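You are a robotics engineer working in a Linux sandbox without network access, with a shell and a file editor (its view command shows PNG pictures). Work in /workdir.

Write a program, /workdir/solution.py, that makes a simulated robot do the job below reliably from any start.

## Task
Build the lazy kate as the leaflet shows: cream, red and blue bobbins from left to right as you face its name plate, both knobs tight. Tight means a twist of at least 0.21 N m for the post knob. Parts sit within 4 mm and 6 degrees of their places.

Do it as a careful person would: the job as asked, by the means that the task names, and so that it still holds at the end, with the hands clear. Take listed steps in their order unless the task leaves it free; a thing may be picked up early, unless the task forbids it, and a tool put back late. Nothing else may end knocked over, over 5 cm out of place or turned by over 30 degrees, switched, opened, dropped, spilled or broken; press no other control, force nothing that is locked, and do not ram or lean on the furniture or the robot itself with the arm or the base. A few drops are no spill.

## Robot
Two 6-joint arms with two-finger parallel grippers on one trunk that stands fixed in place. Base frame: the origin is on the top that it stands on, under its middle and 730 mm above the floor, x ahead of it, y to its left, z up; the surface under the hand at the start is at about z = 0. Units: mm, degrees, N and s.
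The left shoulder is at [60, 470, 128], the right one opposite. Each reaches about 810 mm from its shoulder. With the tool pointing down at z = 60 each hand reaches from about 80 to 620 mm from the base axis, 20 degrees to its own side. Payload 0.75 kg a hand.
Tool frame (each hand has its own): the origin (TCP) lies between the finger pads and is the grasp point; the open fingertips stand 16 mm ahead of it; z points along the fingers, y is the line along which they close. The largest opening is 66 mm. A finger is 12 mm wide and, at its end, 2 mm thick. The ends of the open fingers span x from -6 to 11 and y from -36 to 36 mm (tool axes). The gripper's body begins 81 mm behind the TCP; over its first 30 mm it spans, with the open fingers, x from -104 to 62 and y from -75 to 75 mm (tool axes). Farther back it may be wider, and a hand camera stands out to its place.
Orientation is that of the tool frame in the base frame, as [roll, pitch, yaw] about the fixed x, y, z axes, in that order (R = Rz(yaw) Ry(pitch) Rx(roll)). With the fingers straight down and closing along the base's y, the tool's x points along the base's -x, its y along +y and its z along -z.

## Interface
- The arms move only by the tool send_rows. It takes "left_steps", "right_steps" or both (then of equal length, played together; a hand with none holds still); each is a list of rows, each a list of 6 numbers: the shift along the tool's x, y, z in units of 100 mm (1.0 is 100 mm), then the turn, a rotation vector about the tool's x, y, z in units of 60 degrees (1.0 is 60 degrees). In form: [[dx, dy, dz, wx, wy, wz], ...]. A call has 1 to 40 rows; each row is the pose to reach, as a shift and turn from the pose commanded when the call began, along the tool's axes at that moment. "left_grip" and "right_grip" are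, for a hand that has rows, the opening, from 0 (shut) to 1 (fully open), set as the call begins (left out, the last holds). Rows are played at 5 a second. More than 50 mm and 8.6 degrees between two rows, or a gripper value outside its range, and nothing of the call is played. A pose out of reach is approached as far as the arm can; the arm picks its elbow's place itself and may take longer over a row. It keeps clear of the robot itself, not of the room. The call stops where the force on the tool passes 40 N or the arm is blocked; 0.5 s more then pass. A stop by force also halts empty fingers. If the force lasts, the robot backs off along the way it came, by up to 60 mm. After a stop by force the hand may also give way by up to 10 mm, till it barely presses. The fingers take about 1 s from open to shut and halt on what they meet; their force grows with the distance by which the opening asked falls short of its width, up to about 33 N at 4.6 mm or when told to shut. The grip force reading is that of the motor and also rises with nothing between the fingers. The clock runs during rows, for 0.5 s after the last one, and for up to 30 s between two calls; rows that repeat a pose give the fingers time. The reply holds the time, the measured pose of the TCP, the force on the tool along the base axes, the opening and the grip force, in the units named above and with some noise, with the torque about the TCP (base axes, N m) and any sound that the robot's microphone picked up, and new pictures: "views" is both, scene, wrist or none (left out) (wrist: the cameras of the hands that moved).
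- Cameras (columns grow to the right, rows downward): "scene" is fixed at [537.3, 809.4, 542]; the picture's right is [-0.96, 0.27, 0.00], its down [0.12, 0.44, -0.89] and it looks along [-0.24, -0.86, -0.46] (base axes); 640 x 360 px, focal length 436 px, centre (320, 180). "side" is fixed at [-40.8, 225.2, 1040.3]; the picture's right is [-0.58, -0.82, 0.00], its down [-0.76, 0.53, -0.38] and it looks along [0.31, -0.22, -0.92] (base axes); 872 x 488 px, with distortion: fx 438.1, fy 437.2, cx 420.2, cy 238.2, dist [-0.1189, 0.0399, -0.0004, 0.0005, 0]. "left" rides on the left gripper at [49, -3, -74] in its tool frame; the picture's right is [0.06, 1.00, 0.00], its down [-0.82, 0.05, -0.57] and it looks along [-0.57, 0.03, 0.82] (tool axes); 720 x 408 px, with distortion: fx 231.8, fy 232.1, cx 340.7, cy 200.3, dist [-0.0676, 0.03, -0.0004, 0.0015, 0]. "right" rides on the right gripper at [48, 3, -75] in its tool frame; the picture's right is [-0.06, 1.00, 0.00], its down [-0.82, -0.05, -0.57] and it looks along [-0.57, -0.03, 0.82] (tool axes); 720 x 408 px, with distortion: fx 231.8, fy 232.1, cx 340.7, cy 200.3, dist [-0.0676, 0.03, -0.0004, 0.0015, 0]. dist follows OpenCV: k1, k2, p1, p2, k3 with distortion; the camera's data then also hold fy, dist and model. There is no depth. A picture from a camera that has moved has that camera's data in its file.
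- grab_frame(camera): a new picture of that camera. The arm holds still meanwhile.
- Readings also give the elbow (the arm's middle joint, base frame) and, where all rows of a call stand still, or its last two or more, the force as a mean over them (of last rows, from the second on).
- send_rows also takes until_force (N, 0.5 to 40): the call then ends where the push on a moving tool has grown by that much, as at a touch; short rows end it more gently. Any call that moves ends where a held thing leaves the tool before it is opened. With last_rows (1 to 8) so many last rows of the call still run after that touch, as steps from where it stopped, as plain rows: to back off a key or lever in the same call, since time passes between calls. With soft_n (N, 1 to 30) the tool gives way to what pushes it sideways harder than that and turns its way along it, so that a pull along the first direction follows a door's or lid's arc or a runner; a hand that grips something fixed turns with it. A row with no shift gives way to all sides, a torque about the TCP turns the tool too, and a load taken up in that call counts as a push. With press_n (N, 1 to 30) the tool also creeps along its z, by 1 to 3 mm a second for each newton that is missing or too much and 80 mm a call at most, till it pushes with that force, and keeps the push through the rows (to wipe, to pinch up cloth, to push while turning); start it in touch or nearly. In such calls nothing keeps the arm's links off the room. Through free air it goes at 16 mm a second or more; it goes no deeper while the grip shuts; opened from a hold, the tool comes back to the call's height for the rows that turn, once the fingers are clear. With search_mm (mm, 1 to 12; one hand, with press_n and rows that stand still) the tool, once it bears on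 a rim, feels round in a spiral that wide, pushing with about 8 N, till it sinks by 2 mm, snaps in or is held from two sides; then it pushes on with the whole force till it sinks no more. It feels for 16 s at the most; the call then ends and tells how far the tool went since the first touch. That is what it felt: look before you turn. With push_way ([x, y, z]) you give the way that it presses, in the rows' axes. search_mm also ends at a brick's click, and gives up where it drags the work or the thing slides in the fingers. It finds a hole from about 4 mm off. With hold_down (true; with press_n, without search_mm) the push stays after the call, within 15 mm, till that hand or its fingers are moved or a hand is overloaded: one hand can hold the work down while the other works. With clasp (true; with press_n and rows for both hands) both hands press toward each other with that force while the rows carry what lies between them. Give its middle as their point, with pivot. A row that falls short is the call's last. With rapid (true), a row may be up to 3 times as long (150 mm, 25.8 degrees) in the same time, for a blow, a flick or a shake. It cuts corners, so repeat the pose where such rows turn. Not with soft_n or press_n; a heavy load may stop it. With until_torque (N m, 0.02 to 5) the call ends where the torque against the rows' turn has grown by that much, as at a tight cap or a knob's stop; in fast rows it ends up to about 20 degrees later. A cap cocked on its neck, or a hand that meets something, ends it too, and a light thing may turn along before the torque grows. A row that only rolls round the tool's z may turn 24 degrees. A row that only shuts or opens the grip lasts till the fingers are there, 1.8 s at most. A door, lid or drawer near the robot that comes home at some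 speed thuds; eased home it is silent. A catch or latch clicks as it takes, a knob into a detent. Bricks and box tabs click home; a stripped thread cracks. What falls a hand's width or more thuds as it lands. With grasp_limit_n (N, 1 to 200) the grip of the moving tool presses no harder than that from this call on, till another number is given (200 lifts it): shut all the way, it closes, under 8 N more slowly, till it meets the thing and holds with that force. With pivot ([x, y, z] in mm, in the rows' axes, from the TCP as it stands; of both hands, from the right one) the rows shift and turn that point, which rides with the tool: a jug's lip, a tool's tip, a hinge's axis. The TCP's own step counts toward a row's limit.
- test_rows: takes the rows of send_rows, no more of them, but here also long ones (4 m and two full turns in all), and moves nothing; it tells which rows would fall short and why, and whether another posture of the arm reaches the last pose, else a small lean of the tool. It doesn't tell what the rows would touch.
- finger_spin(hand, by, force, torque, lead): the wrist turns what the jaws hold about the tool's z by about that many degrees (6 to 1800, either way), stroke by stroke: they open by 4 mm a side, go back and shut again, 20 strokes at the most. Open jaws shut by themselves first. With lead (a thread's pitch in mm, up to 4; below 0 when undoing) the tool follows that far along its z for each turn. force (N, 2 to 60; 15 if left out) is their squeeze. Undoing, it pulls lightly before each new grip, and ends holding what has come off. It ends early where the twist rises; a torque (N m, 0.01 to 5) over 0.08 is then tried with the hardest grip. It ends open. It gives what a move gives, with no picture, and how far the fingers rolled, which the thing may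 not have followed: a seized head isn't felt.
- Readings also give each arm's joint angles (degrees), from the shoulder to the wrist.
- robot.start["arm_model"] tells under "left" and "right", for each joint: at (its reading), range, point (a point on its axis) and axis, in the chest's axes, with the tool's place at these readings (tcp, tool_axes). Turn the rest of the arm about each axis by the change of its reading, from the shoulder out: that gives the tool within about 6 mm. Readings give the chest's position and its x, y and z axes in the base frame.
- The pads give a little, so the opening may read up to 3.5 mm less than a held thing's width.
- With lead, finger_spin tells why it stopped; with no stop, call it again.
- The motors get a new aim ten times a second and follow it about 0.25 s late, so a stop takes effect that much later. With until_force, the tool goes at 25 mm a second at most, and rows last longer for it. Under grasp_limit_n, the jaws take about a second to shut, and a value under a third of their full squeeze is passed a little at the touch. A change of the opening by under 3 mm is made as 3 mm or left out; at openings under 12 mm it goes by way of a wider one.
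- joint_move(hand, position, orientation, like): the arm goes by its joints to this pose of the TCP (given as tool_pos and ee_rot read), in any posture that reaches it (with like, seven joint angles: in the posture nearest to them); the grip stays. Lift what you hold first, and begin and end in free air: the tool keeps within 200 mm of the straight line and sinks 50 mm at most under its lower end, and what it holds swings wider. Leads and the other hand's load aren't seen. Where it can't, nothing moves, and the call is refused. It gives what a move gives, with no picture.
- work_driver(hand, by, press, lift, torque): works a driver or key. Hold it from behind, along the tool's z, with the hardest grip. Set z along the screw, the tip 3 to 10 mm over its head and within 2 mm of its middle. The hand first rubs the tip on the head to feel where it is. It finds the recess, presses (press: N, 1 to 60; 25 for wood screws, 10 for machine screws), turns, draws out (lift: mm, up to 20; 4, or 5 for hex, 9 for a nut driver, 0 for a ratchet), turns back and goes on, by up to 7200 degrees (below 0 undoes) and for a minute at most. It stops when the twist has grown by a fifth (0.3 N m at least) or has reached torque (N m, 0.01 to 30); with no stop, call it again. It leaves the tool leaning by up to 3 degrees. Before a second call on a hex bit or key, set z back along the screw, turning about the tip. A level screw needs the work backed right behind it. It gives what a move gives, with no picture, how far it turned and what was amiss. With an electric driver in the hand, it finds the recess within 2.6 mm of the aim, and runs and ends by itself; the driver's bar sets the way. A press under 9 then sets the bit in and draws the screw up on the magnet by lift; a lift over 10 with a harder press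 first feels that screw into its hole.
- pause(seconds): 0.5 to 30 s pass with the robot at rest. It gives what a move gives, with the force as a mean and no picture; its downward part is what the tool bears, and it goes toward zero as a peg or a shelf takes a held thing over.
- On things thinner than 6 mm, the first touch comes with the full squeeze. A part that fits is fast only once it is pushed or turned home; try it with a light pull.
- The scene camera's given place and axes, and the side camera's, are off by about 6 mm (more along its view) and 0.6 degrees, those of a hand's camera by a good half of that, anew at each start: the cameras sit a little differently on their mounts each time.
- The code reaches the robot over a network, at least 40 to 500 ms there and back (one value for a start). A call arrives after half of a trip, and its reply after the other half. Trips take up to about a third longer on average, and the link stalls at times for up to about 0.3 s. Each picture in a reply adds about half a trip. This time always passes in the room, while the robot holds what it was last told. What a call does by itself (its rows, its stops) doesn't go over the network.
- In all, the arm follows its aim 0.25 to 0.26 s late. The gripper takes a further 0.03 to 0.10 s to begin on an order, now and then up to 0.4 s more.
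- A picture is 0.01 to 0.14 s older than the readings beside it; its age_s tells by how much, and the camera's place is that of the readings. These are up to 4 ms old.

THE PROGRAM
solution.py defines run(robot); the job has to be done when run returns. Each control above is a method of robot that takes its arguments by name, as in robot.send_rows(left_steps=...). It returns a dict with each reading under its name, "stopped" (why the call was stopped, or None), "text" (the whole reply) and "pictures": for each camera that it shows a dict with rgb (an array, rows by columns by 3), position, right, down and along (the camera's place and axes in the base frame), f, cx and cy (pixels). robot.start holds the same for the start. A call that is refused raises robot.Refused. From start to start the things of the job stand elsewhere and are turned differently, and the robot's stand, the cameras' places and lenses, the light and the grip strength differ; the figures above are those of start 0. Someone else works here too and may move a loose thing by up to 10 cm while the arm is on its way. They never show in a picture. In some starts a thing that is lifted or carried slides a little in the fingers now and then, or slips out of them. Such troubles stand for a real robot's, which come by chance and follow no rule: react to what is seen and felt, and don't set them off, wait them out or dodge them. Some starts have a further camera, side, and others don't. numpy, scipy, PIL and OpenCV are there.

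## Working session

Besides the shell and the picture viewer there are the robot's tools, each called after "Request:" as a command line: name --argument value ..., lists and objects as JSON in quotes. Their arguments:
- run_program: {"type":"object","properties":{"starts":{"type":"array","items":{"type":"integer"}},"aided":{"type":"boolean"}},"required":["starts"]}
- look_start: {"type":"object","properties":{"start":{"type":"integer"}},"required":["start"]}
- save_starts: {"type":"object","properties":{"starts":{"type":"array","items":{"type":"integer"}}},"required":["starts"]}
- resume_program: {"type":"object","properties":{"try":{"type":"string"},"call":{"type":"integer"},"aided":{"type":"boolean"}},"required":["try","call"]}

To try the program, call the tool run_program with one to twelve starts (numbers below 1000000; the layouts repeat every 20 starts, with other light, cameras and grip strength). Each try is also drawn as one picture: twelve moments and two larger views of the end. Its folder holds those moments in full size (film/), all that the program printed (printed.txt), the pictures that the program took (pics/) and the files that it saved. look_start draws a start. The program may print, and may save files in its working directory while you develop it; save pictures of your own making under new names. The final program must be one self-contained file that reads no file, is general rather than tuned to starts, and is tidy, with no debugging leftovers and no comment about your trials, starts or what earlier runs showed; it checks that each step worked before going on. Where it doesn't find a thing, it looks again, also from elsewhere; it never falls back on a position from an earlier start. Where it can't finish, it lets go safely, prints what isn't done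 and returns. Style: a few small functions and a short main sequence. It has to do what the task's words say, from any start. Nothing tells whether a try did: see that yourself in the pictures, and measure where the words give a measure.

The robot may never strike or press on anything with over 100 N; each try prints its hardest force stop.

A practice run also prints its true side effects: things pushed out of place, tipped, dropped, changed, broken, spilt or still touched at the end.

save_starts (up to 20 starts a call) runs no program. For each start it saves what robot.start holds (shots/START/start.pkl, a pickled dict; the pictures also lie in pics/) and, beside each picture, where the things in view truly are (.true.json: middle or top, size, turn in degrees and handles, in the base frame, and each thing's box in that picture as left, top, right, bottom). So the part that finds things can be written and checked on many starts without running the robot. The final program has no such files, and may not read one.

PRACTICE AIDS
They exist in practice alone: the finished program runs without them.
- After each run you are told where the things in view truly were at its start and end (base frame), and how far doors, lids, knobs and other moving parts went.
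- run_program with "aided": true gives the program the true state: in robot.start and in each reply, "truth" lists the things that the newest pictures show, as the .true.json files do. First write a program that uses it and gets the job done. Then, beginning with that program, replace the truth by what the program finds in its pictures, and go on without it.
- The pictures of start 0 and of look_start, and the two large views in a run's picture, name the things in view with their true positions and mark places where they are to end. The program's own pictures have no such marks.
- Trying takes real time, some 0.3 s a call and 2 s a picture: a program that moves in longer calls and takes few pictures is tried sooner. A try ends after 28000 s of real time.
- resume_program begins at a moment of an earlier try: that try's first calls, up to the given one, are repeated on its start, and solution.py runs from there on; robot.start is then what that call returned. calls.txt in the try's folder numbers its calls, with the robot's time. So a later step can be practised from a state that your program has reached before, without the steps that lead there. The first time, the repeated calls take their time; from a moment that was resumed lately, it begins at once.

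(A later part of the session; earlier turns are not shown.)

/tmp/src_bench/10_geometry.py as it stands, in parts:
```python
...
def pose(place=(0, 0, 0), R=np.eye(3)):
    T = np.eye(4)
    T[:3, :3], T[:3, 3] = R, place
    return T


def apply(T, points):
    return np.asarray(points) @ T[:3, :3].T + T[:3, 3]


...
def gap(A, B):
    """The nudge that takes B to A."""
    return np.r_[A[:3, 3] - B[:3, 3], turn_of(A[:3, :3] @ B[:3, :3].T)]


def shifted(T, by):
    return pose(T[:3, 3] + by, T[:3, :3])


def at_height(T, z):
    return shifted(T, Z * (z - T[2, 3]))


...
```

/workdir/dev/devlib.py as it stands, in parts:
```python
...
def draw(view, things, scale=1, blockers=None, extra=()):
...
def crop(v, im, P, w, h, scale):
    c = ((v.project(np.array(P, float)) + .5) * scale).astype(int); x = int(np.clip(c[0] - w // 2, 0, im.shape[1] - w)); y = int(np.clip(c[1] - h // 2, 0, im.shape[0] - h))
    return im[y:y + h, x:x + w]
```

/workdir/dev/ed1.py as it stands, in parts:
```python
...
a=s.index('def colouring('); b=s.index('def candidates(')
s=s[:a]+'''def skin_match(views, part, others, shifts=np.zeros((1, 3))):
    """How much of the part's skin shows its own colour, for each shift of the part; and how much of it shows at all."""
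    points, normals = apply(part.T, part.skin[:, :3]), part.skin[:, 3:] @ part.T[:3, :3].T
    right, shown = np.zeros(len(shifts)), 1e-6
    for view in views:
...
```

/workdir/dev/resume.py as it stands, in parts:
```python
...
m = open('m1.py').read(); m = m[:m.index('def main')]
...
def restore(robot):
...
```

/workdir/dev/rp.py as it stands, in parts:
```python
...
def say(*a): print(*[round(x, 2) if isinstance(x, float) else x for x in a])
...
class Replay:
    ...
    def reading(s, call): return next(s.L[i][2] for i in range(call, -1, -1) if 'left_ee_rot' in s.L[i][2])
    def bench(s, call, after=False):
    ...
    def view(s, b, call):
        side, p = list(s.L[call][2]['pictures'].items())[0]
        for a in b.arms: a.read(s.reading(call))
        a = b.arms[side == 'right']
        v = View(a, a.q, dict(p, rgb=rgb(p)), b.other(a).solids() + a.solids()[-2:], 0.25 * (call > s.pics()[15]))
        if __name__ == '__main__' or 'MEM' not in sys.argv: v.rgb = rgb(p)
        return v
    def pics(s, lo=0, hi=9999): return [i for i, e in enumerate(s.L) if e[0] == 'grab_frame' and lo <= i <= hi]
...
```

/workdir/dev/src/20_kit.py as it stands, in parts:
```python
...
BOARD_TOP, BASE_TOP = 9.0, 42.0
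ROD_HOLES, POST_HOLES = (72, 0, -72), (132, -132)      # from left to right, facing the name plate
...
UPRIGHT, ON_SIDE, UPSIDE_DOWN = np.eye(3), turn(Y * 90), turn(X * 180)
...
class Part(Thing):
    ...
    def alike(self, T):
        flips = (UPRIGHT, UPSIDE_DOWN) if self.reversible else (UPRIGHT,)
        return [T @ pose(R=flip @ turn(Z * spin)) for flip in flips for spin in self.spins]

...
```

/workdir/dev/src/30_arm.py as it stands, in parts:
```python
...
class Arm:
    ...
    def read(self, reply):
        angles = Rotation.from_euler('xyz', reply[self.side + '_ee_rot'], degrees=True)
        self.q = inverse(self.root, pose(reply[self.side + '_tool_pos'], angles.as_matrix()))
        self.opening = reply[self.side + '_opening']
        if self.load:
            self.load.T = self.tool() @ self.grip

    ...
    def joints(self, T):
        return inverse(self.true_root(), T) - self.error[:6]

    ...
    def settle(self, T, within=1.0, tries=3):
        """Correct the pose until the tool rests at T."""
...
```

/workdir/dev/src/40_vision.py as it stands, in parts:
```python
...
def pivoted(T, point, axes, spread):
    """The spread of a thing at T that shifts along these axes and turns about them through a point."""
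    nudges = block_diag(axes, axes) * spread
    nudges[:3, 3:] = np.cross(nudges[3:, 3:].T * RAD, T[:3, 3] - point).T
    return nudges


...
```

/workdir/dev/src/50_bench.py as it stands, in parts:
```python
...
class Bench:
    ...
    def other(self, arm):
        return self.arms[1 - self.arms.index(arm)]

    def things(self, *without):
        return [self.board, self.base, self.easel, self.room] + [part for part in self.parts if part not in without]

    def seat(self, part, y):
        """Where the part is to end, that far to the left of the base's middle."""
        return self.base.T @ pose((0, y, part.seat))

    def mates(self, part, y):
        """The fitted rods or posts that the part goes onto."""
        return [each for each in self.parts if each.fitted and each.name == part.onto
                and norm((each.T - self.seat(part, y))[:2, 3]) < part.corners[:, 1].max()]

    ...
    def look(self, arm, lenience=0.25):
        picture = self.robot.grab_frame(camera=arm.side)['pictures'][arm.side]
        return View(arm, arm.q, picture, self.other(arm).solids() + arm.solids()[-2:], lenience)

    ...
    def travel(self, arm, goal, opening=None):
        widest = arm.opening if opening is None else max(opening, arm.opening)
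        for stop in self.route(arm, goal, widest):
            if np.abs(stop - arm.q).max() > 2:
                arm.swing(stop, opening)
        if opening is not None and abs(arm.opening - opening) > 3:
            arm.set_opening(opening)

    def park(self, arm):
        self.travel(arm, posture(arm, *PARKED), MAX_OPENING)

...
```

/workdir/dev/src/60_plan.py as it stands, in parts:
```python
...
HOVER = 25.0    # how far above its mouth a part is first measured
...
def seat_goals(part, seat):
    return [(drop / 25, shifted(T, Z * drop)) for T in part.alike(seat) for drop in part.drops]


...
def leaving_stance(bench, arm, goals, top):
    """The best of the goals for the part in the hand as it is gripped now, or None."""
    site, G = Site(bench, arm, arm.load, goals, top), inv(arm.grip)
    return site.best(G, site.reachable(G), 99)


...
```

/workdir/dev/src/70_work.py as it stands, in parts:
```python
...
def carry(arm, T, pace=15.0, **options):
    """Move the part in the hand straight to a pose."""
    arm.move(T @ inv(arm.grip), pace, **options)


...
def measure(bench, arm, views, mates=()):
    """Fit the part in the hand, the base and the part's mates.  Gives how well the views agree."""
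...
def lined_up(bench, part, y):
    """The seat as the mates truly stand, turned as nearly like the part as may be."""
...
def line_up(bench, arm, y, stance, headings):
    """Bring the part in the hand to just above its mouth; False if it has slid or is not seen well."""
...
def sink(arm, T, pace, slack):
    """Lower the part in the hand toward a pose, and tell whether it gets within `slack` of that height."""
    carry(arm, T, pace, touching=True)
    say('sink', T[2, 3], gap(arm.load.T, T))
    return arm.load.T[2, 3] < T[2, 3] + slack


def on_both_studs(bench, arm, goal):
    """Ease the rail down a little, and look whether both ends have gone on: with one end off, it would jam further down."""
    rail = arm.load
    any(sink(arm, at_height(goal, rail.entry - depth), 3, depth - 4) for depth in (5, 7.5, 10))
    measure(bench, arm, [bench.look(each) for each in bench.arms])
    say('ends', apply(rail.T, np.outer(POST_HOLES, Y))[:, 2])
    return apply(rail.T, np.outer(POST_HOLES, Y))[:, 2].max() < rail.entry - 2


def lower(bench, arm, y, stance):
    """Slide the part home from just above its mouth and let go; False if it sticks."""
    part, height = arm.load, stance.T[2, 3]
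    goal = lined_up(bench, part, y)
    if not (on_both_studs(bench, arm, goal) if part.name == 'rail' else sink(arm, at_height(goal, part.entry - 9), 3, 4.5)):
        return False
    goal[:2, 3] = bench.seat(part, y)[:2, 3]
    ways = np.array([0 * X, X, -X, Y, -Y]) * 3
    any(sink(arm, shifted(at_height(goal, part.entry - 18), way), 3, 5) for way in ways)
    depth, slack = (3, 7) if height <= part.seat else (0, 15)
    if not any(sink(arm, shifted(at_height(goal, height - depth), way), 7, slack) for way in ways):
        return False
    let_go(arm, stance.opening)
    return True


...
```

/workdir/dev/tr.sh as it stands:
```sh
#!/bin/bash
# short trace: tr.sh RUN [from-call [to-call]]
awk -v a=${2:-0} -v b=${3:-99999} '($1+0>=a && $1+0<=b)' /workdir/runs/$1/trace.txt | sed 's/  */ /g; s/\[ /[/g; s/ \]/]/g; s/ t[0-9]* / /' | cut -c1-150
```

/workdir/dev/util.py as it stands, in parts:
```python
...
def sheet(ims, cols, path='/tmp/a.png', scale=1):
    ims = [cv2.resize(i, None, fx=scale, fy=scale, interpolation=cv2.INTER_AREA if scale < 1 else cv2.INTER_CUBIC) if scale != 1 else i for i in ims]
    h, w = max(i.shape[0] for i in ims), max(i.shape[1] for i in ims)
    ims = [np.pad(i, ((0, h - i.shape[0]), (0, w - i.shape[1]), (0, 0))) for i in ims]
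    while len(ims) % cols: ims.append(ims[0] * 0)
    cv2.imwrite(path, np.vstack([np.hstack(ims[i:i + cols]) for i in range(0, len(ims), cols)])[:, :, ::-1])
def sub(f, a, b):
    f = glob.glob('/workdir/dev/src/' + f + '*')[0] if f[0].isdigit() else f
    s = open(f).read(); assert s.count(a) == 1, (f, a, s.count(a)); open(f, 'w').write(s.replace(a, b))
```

```bash
cd /workdir/dev; export OMP_NUM_THREADS=1; cat > ed19.py <<'E'
from util import sub
s=open('src/70_work.py').read(); a=s.index('def on_both_studs'); b=s.index('def lower(')
sub('70', s[a:b], '''def missed_studs(rail, posts):
    """The way from each hole of the rail that has not gone on to its stud, the most leaning post first."""
    mouths = apply(rail.T, np.outer(POST_HOLES, Y) - Z * 7)
    tops = [apply(post.T, Z * 79.5) for post in sorted(posts, key=lambda post: post.T[2, 2])]
    ways = [min(top - mouths, key=norm) for top in tops]
    say('ends', mouths[:, 2] + 7, *ways)
    return [way * (1, 1, 0) for way in ways if way[2] < 2]


def on_both_studs(bench, arm, goal):
    """Ease the rail down a little until both ends are seen to be on: with one end off, it would jam further down.

    Where the posts lean apart or together, the end that has gone on draws its post along.
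    """
    rail, posts = arm.load, bench.mates(arm.load, 0)
    for _ in range(4):
        any(sink(arm, at_height(goal, rail.entry - depth), 3, depth - 4) for depth in (5, 7.5, 10))
        measure(bench, arm, [bench.look(each) for each in bench.arms], posts)
        if not (misses := missed_studs(rail, posts)):
            return True
        hover = shifted(rail.T, misses[0] + Z * 3)
        carry(arm, shifted(rail.T, Z * 3), 3, touching=True)
        arm.settle(hover @ inv(arm.grip), 0.6)
        goal = pose(hover[:3, 3], goal[:3, :3])
    return False


''')
E
python3 ed19.py; cat > x4.py <<'E'
def main(robot):
    b = restore(robot); arm = next(a for a in b.arms if a.load); rail = arm.load; headings = []
    for trial in range(7):
        goal = lined_up(b, rail, 0)
        tops = sorted((apply(m.T, Z * 79.5) for m in b.mates(rail, 0)), key=lambda p: -p[1])
        n = len(robot.log)
        ok = on_both_studs(b, arm, goal)
        print(trial, ok, 'splay %.1f' % (norm(tops[0] - tops[1]) - 264), len(robot.log) - n, 'calls')
        if trial == 6: break
        carry(arm, at_height(rail.T, rail.entry + 5), 5)
        for k in range(2):
            off = shifted(lined_up(b, rail, 0), Y * (1.9 if (k + trial) % 2 else -1.9))
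            carry(arm, at_height(off, rail.entry + 4), 5); arm.settle(at_height(off, rail.entry + 4) @ inv(arm.grip))
            sink(arm, at_height(off, rail.entry - 4), 3, 0)
            carry(arm, at_height(shifted(off, Y * (3 if (k + trial) % 2 else -3)), rail.entry - 2), 3, touching=True)
            carry(arm, at_height(rail.T, rail.entry + 8), 5)
        carry(arm, at_height(rail.T, rail.entry + HOVER), 7)
        b.park(b.other(arm))
        stance = leaving_stance(b, arm, seat_goals(rail, b.seat(rail, 0)), rail.entry + HOVER)
        b.travel(arm, arm.joints(at_height(stance.T, rail.entry + HOVER) @ inv(arm.grip)))
        if not line_up(b, arm, 0, stance, headings): print('no line up')
E
python3 resume.py 026_start167 589 x4.py
```

```text
resume at 589
```

Request:
resume_program --try "026_start167" --call 589

```text
start 167: the program ran to its end; ended at 1631 s after 327 calls; force stops 0; side effects: kate rail is still touched; picture: runs/027_start167/film.png
truly, at the start (base frame, mm): steel rod middle [395.0, -205.0, 86.0], turned -90.0 degrees; brake whorl middle [158.0, -189.0, 10.0], turned -76.0 degrees; cream yarn bobbin middle [305.0, 347.0, 55.0], turned -74.0 degrees; steel rod middle [395.0, -265.0, 86.0], turned -90.0 degrees; brake whorl middle [475.0, -383.0, 14.0], turned 29.0 degrees; red yarn bobbin middle [390.0, 253.0, 55.0], turned 10.0 degrees; steel rod middle [395.0, -325.0, 86.0], turned -90.0 degrees; brake whorl middle [442.0, -266.0, 14.0], turned -21.0 degrees; blue yarn bobbin middle [395.0, 383.0, 55.0], turned -49.0 degrees; post middle [225.0, 250.0, 91.0], turned -90.0 degrees; post middle [225.0, -210.0, 91.0], turned -90.0 degrees; top rail middle [489.0, 54.0, 16.0], turned -95.0 degrees;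 post knob middle [180.0, 309.0, 18.0], turned 28.0 degrees; post knob middle [300.0, -246.0, 18.0], turned -21.0 degrees; lazy kate base middle [305.0, 20.0, 26.0], turned -90.0 degrees; lazy kate kit board middle [335.0, 20.0, 19.0], turned -90.0 degrees
truly, at the end (base frame, mm): steel rod middle [305.0, -52.0, 93.0], turned -73.0 degrees; brake whorl middle [305.0, 92.0, 47.0], turned -88.0 degrees; cream yarn bobbin middle [306.0, 92.0, 98.0], turned -106.0 degrees; steel rod middle [305.0, 20.0, 93.0], turned -59.0 degrees; brake whorl middle [306.0, 19.0, 47.0], turned 72.0 degrees; red yarn bobbin middle [306.0, 20.0, 98.0], turned -29.0 degrees; steel rod middle [306.0, 92.0, 93.0], turned -46.0 degrees; brake whorl middle [306.0, -52.0, 47.0], turned -120.0 degrees; blue yarn bobbin middle [306.0, -52.0, 98.0], turned -65.0 degrees; post middle [305.0, 152.0, 100.0], turned -90.0 degrees; post middle [305.0, -112.0, 100.0], turned -90.0 degrees; top rail middle [304.0, 20.0, 178.0], turned -90.0 degrees; post knob middle [180.0, 309.0, 18.0], turned 28.0 degrees; post knob middle [300.0, -246.0, 18.0], turned -21.0 degrees; lazy kate base middle [305.0, 20.0, 26.0], turned -90.0 degrees; lazy kate kit board middle [335.0, 20.0, 19.0], turned -90.0 degrees
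0 False splay 4.8 35 calls
1 False splay 4.3 35 calls
2 False splay 4.9 36 calls
3 True splay 1.1 11 calls
4 True splay 2.1 11 calls
5 True splay 0.9 3 calls
6 True splay 2.4 14 calls
```

```bash
cd /workdir/dev; ./tr.sh 027_start167 0 100 | cut -c1-130
```

```text
0 restored
1 sink 181.50 [1. 0.2 5. -0.5 -0.3 0.3]
2 sink 179.00 [0.8 -0.5 7.3 -0.9 -0.4 0.4]
3 sink 176.50 [1.3 -1.6 9.8 -1.4 -0.5 0.4]
5 measure 0.93 1 [0.1 -0.4 -0.2 1.4 0.3 -0.] base [0.3 -0. 0.] 0.89
5 ends [186.2 186.1] [-0.2 3.1 -0.5] [-2.7 -2.2 -0.7]
10 sink 181.50 [0.1 -0.5 5.1 -0.2 -0.1 0.3]
11 sink 179.00 [0. -1.4 7.2 -0.5 -0.1 0.3]
12 sink 176.50 [0.4 -2.7 9.6 -0.9 -0.1 0.3]
14 measure 0.92 1 [0. -0. -0. 0.9 0.2 0.] base [0. -0. -0.] 0.92
14 ends [186.1 186.1] [-0.2 2.8 -0.4] [-2.7 -2.7 -0.7]
19 sink 181.50 [0.6 -0.8 4.8 -0.5 -0. 0.4]
20 sink 179.00 [1.1 -1.6 7.3 -0.9 -0.3 0.6]
21 sink 176.50 [0.5 -1. 9.7 -1.3 -0.5 0.5]
23 measure 0.89 1 [0. 0. 0.1 1.3 0.3 -0.1] base [-0.1 0. -0.] 0.90
23 ends [186.2 186.2] [-0.7 1.1 -0.6] [-2.8 -3.9 -0.8]
28 sink 181.50 [-0.8 -0. 4.4 -0.3 -0.1 0.2]
29 sink 179.00 [-0.7 -1.2 7.2 -0.6 -0.2 0.1]
30 sink 176.50 [-0.6 -2.1 9.7 -1.2 -0.4 0.3]
32 measure 0.90 1 [-0. 0.2 0. 1.2 0.1 -0.1] base [-0. 0. -0.] 0.91
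32 ends [186.2 186.3] [-0.7 -4.5 -0.8] [0.3 1.1 -0.7]
39 sink 182.50 [-0. -1.1 3.5 -0.3 -0.1 -0.1]
43 sink 182.50 [-0.4 -0. 3.4 -0.5 -0.2 -0.]
53 watch [148.6 -70.5 229.3] 118.51
54 measure 0.90 1 [0.5 -0.1 5.3 -0.1 0.3 0.2] base [0. -0.1 0.] 0.99
60 measure 0.92 1 [-0.7 0. -5.6 0.2 -0.4 -0.1] base [0. -0. -0.] 1.00
65 measure 0.92 1 [0.1 0. 0.4 -0.3 0.5 -0.] base [-0.1 0. -0.] 0.99
66 sink 181.50 [0.5 -0.2 4.8 -0.5 -0.1 0.1]
67 sink 179.00 [0.3 -1.5 7.3 -1. -0.4 0.]
68 sink 176.50 [0.6 -3. 10. -1.5 -0.6 0.1]
70 measure 0.93 1 [0.2 -0.2 0. 1.5 -0.1 0.] base [0. -0. 0.] 0.93
70 ends [186.4 186.5] [-1.2 -1.6 -1.2] [0.4 3.7 -1.]
75 sink 181.50 [-0.9 -1.8 4.7 -0.7 -0.3 -0.]
76 sink 179.00 [-0.8 -2.6 7.2 -1.1 -0.3 0.]
77 sink 176.50 [-0.7 -2.9 9.7 -1.2 -0.3 -0.1]
79 measure 0.94 1 [0.1 0.1 0.1 1.2 0.1 -0.] base [0.1 -0.2 0.] 0.99
79 ends [186.3 186.4] [1.2 3. -1.2] [2. 7.9 -0.8]
84 sink 181.50 [0.3 -1.6 4.8 -0.6 -0.5 -0.1]
85 sink 179.00 [0.3 -2.7 7.4 -1. -0.5 -0.2]
86 sink 176.50 [0.6 -3.5 10.1 -1.3 -0.7 -0.1]
88 measure 0.90 1 [-0.3 0.2 -0.1 1.3 -0.1 -0.] base [-0.1 -0.2 -0.] 0.94
88 ends [186.4 186.6] [0.3 2.7 -1.3] [0.1 8. -1.]
93 sink 181.50 [0.4 -0. 4.7 -0.4 -0.7 0.]
94 sink 179.00 [0.3 -0.1 7.2 -0.6 -0.3 0.1]
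95 sink 176.50 [1.4 -2.7 9.8 -1.5 -0.3 0.3]
97 measure 0.90 1 [-0.2 -0.3 0.2 1.5 0.2 0.] base [0.1 -0.2 -0.] 0.90
97 ends [186.4 186.4] [-0.7 3. -1.3] [-0.1 8. -0.9]
```

```bash
cd /workdir/dev; export OMP_NUM_THREADS=1; cat > t59.py <<'E'
from rp import *
R=Replay(sys.argv[1]); ims=[]
for c in map(int,sys.argv[2:]):
    b=R.bench(c); rail=next(p for p in b.parts if p.name=='rail'); ms=sorted(b.mates(rail,0),key=lambda m:-m.T[1,3])
    for k in R.pics(0,c)[-2:]:
        v=R.view(b,k); im=draw(v,[rail]+ms,4,b.things())
        ims+=[crop(v,im,apply(m.T,Z*75),330,330,4) for m in ms]
sheet(ims,4)
E
python3 t59.py 027_start167 5 23 32
```

```text
(no output)
```

View /tmp/a.png

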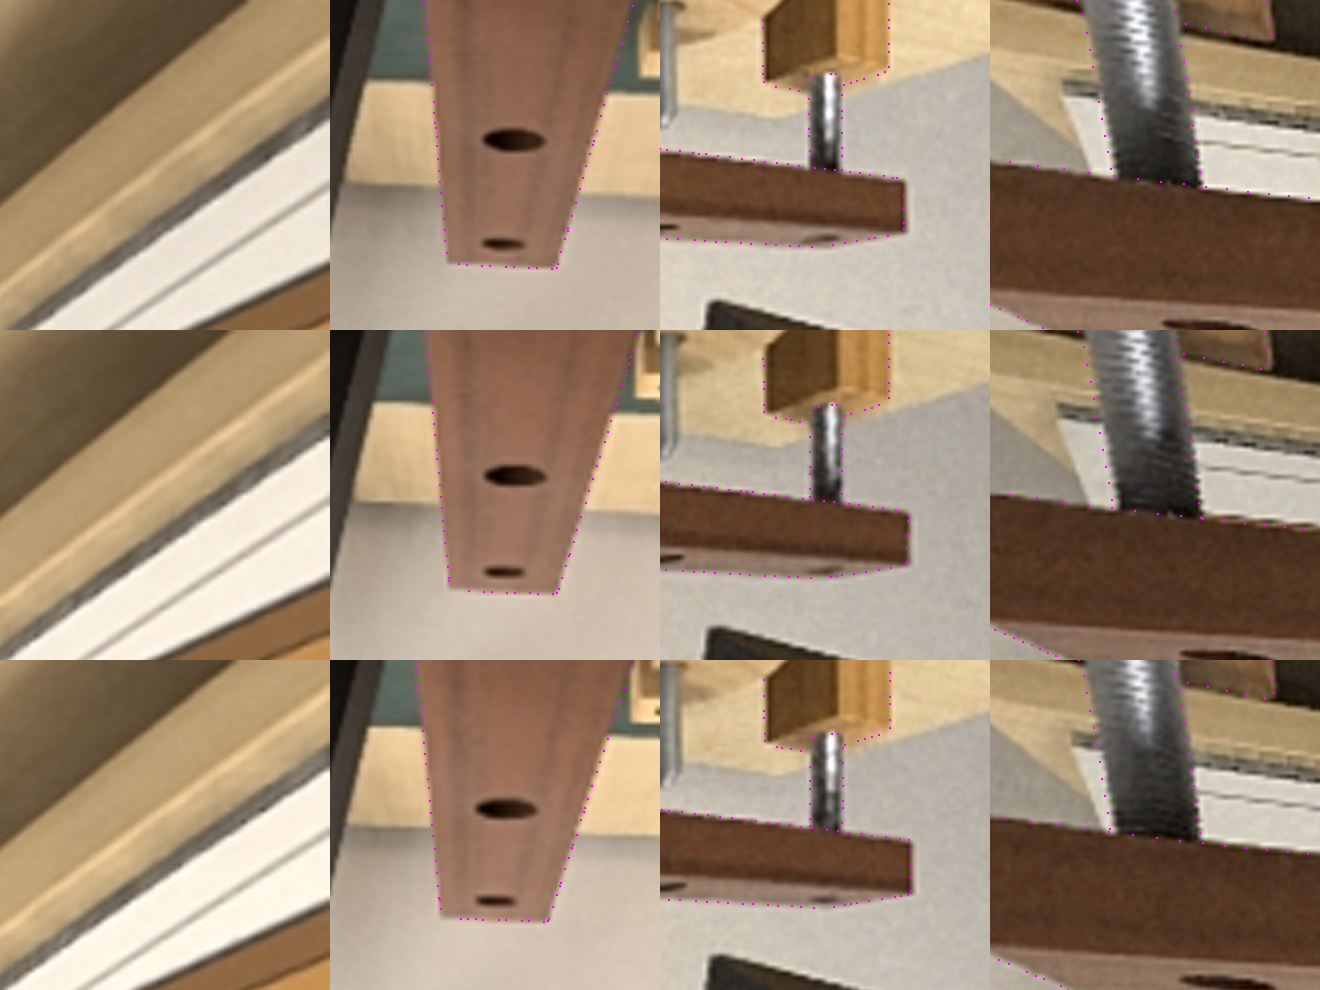

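```bash
cd /workdir/dev; export OMP_NUM_THREADS=1; cat > t60.py <<'E'
from rp import *
import rp
def say(*a): pass
rp.say=say
old_play=play_of
def attempts(run):
    L=[l.split() for l in open('/workdir/runs/%s/trace.txt'%run)]; out=[]
    for w in L:
        if len(w)>2 and w[2]=='measure': lm=int(w[0])
        if len(w)>3 and w[2]=='sink' and w[3]=='181.50': first=(lm,int(w[0]))
        if len(w)>2 and w[2]=='ends': out.append((*first,int(w[0])))
    return out
def ends(b):
    rail=next(p for p in b.parts if p.name=='rail'); ms=sorted(b.mates(rail,0),key=lambda m:-m.T[1,3])
    return np.array(sorted(apply(rail.T,np.outer(POST_HOLES,Y)-Z*7),key=lambda p:-p[1])),np.array([apply(m.T,Z*79.5) for m in ms]),ms
if __name__=='__main__':
  for run in sys.argv[1:]:
    R=Replay(run)
    for lm,sunk,end in attempts(run):
        h0,t0,_=ends(R.bench(lm)); h1,_,_=ends(R.bench(sunk)); h2,_,_=ends(R.bench(end))
        b=R.bench(lm); arm=next(a for a in b.arms if a.load); pics=R.pics(0,lm)
        views=[R.view(b,next(k for k in pics[::-1] if s in R.L[k][2]['pictures'])) for s in ('left','right')]
        for a in b.arms: a.read(R.reading(lm))
        ms=ends(b)[2]
        def new_play(mates):
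            out={}
            for m in mates:
                m.T=min((T for y in POST_HOLES for T in m.alike(b.seat(m,y))),key=lambda T:norm(gap(T,m.T)))
                out[m]=pivoted(m.T,at_height(m.T,BASE_TOP-10)[:3,3],UPRIGHT,(0.3,0.3,1,0.3,0.3,1.5))
            return out
        rp.play_of=new_play
        measure(b,arm,views,ms); h,t,_=ends(b)
        seats=np.array([b.seat(ms[0],y)[:3,3] for y in POST_HOLES])
        f=lambda A:' '.join('[%4.1f %4.1f]'%tuple(a[:2]) for a in A)
        print(run[9:],lm,'lean',f(t-seats),'z',(t[:,2]-179.5).round(1),'| old',f(h1-t0),'| new',f(h+h1-h0-t),'|',''.join('ON ' if z<177.5 else '-- ' for z in h2[:,2]),flush=True)
E
timeout 550 python3 t60.py 026_start167 025_start149 025_start146 026_start161 026_start162 026_start165 026_start172 025_start153 025_start154
```

```text
167 454 lean [-0.1 -0.1] [-0.2 -0.5] z [-0.1 -0.3] | old [ 0.8 -2.5] [ 1.0  0.1] | new [ 2.1 -0.5] [ 2.2 -0.1] | -- -- 
167 475 lean [ 0.1  0.1] [-0.1  0.1] z [-0.2 -0.5] | old [ 0.7 -3.0] [ 0.7 -0.1] | new [-0.9  0.2] [-1.3  0.2] | -- -- 
167 493 lean [-0.2  0.2] [-0.1 -0.3] z [ 0.2 -0.5] | old [-0.6 -1.8] [-0.1  2.0] | new [ 1.4  1.1] [ 1.3  1.6] | -- -- 
167 517 lean [ 0.0 -0.0] [ 0.0  0.2] z [-0.2 -0.5] | old [ 0.9 -1.2] [ 1.1  0.6] | new [-0.3  1.1] [-0.7  0.9] | ON -- 
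167 539 lean [ 0.0 -0.3] [-0.0 -0.7] z [-0.4 -0.3] | old [ 0.6 -1.0] [ 1.2  0.6] | new [ 1.2 -0.0] [ 2.6  0.3] | ON -- 
167 589 lean [-0.1  0.2] [-0.1 -0.3] z [0.1 0.3] | old [-0.1 -2.2] [ 1.9  2.6] | new [ 2.8  1.5] [ 4.0  1.9] | -- -- 
167 612 lean [-0.0  0.1] [-0.1  0.2] z [ 0.2 -0.3] | old [ 0.6 -2.8] [ 0.0 -0.6] | new [-0.6 -0.3] [-2.0 -0.3] | ON -- 
167 632 lean [-0.2  0.2] [-0.1 -0.0] z [-0.1 -0.1] | old [ 0.1 -2.3] [-0.2  0.7] | new [ 1.7  0.1] [ 1.1  0.3] | -- ON 
167 654 lean [ 0.1  0.1] [-0.0  0.1] z [-0.4 -0. ] | old [-0.6 -1.1] [-0.2  1.3] | new [-1.7  1.2] [ 1.6  1.2] | -- ON 
167 676 lean [-0.5  0.4] [ 0.0  0.4] z [-0.1 -0.7] | old [-0.2 -2.6] [ 0.6  0.6] | new [ 1.6  0.1] [ 2.1  0.1] | ON -- 
167 715 lean [-0.2  0.2] [-0.2  0.0] z [ 0.1 -0.9] | old [-1.2 -2.3] [ 0.2  1.9] | new [ 1.0  1.2] [ 1.6  1.4] | -- -- 
167 741 lean [ 0.1  0.2] [ 0.0  0.2] z [-0.2 -0.4] | old [ 0.0 -0.6] [-0.1  1.3] | new [-1.3  1.8] [-3.5  1.8] | ON -- 
167 769 lean [-0.5  0.4] [-0.2 -0.2] z [-0.3 -0.8] | old [-0.9 -1.3] [-0.1  1.8] | new [ 0.6  0.7] [ 1.5  1.3] | ON ON 
149 547 lean [ 0.2 -0.0] [-0.3 -0.3] z [-0.3 -0. ] | old [ 0.4 -1.6] [-0.5  1.3] | new [ 1.9 -1.1] [ 0.8 -0.8] | -- ON 
149 586 lean [ 0.2  0.0] [ 0.1  0.1] z [ 0.1 -0.1] | old [ 0.0 -0.6] [-0.1  1.4] | new [ 1.6 -0.2] [ 1.2 -0.2] | -- ON 
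149 604 lean [ 0.0  0.3] [-0.2  0.3] z [ 0.  -0.2] | old [-2.8 -1.2] [-1.1  1.8] | new [-0.6 -0.2] [-2.3 -0.3] | ON -- 
149 634 lean [ 0.1  0.0] [-0.4 -0.3] z [-0.1 -0.3] | old [-0.1 -1.2] [ 0.4  0.4] | new [ 1.0 -0.9] [ 1.1 -0.6] | ON ON 
146 469 lean [ 0.1 -0.2] [-0.1 -0.0] z [-0.1 -0.2] | old [ 0.3 -0.7] [-0.2  1.3] | new [ 2.0 -0.3] [ 0.8 -0.5] | -- ON 
146 498 lean [ 0.1  0.2] [ 0.1  0.1] z [-0.  -0.3] | old [-0.6 -1.3] [-0.3  2.2] | new [ 3.3 -0.9] [-2.0 -0.8] | -- -- 
146 516 lean [ 0.1  0.1] [ 0.2 -0.1] z [-1.1 -0.3] | old [-1.8 -1.7] [-0.1  2.2] | new [-0.3 -0.8] [ 2.5 -0.6] | ON -- 
146 549 lean [-0.0  0.4] [-0.6  0.5] z [ 0.2 -0.2] | old [ 0.3 -2.0] [-0.7  2.1] | new [ 2.5 -1.2] [-2.8 -1.2] | -- -- 
146 582 lean [-0.2  0.0] [ 0.1  0.1] z [-0.5 -0.3] | old [ 0.9 -0.9] [ 0.6 -1.1] | new [ 1.6 -0.3] [ 0.3 -0.4] | ON ON 
161 477 lean [-0.4  0.3] [ 0.0  0.3] z [-0.  -0.7] | old [ 0.1 -1.8] [-0.5  1.0] | new [ 1.7  0.7] [-0.1  0.8] | ON ON 
162 492 lean [ 0.0 -0.4] [-0.2 -0.6] z [-0.5 -0.5] | old [ 1.3  0.0] [ 1.8  0.9] | new [ 1.9  0.9] [ 1.5  1.1] | -- ON 
162 518 lean [ 0.2  0.2] [ 0.1  0.7] z [-0.5 -0.6] | old [-0.7 -1.0] [ 0.2 -0.2] | new [-1.2  0.5] [-0.9  0.0] | ON ON 
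165 445 lean [-0.4  0.2] [-0.1  0.7] z [-0.7 -0.6] | old [ 1.7  0.7] [ 1.5  1.3] | new [ 2.5  1.7] [ 1.7  1.2] | -- ON 
165 465 lean [ 0.2  0.1] [ 0.1  0.0] z [-0.1 -0. ] | old [ 0.5 -1.4] [-0.0  0.0] | new [ 0.2  1.0] [-0.6  1.0] | ON ON 
172 463 lean [-0.1 -0.0] [-0.1 -0.4] z [-0.4  0.6] | old [ 0.4 -0.8] [-0.2  2.2] | new [ 0.2 -0.6] [ 0.9 -0.2] | ON ON 
153 458 lean [-0.1  0.2] [-0.1 -0.0] z [-0.2 -0.3] | old [-1.6 -0.9] [-0.9 -0.0] | new [-0.7 -0.8] [-0.6 -0.5] | ON ON 
154 495 lean [-0.1  0.1] [ 0.4  0.4] z [-0.4 -0. ] | old [-0.4 -1.6] [-1.3 -1.1] | new [-0.4 -1.4] [-0.3 -1.7] | ON ON 
```

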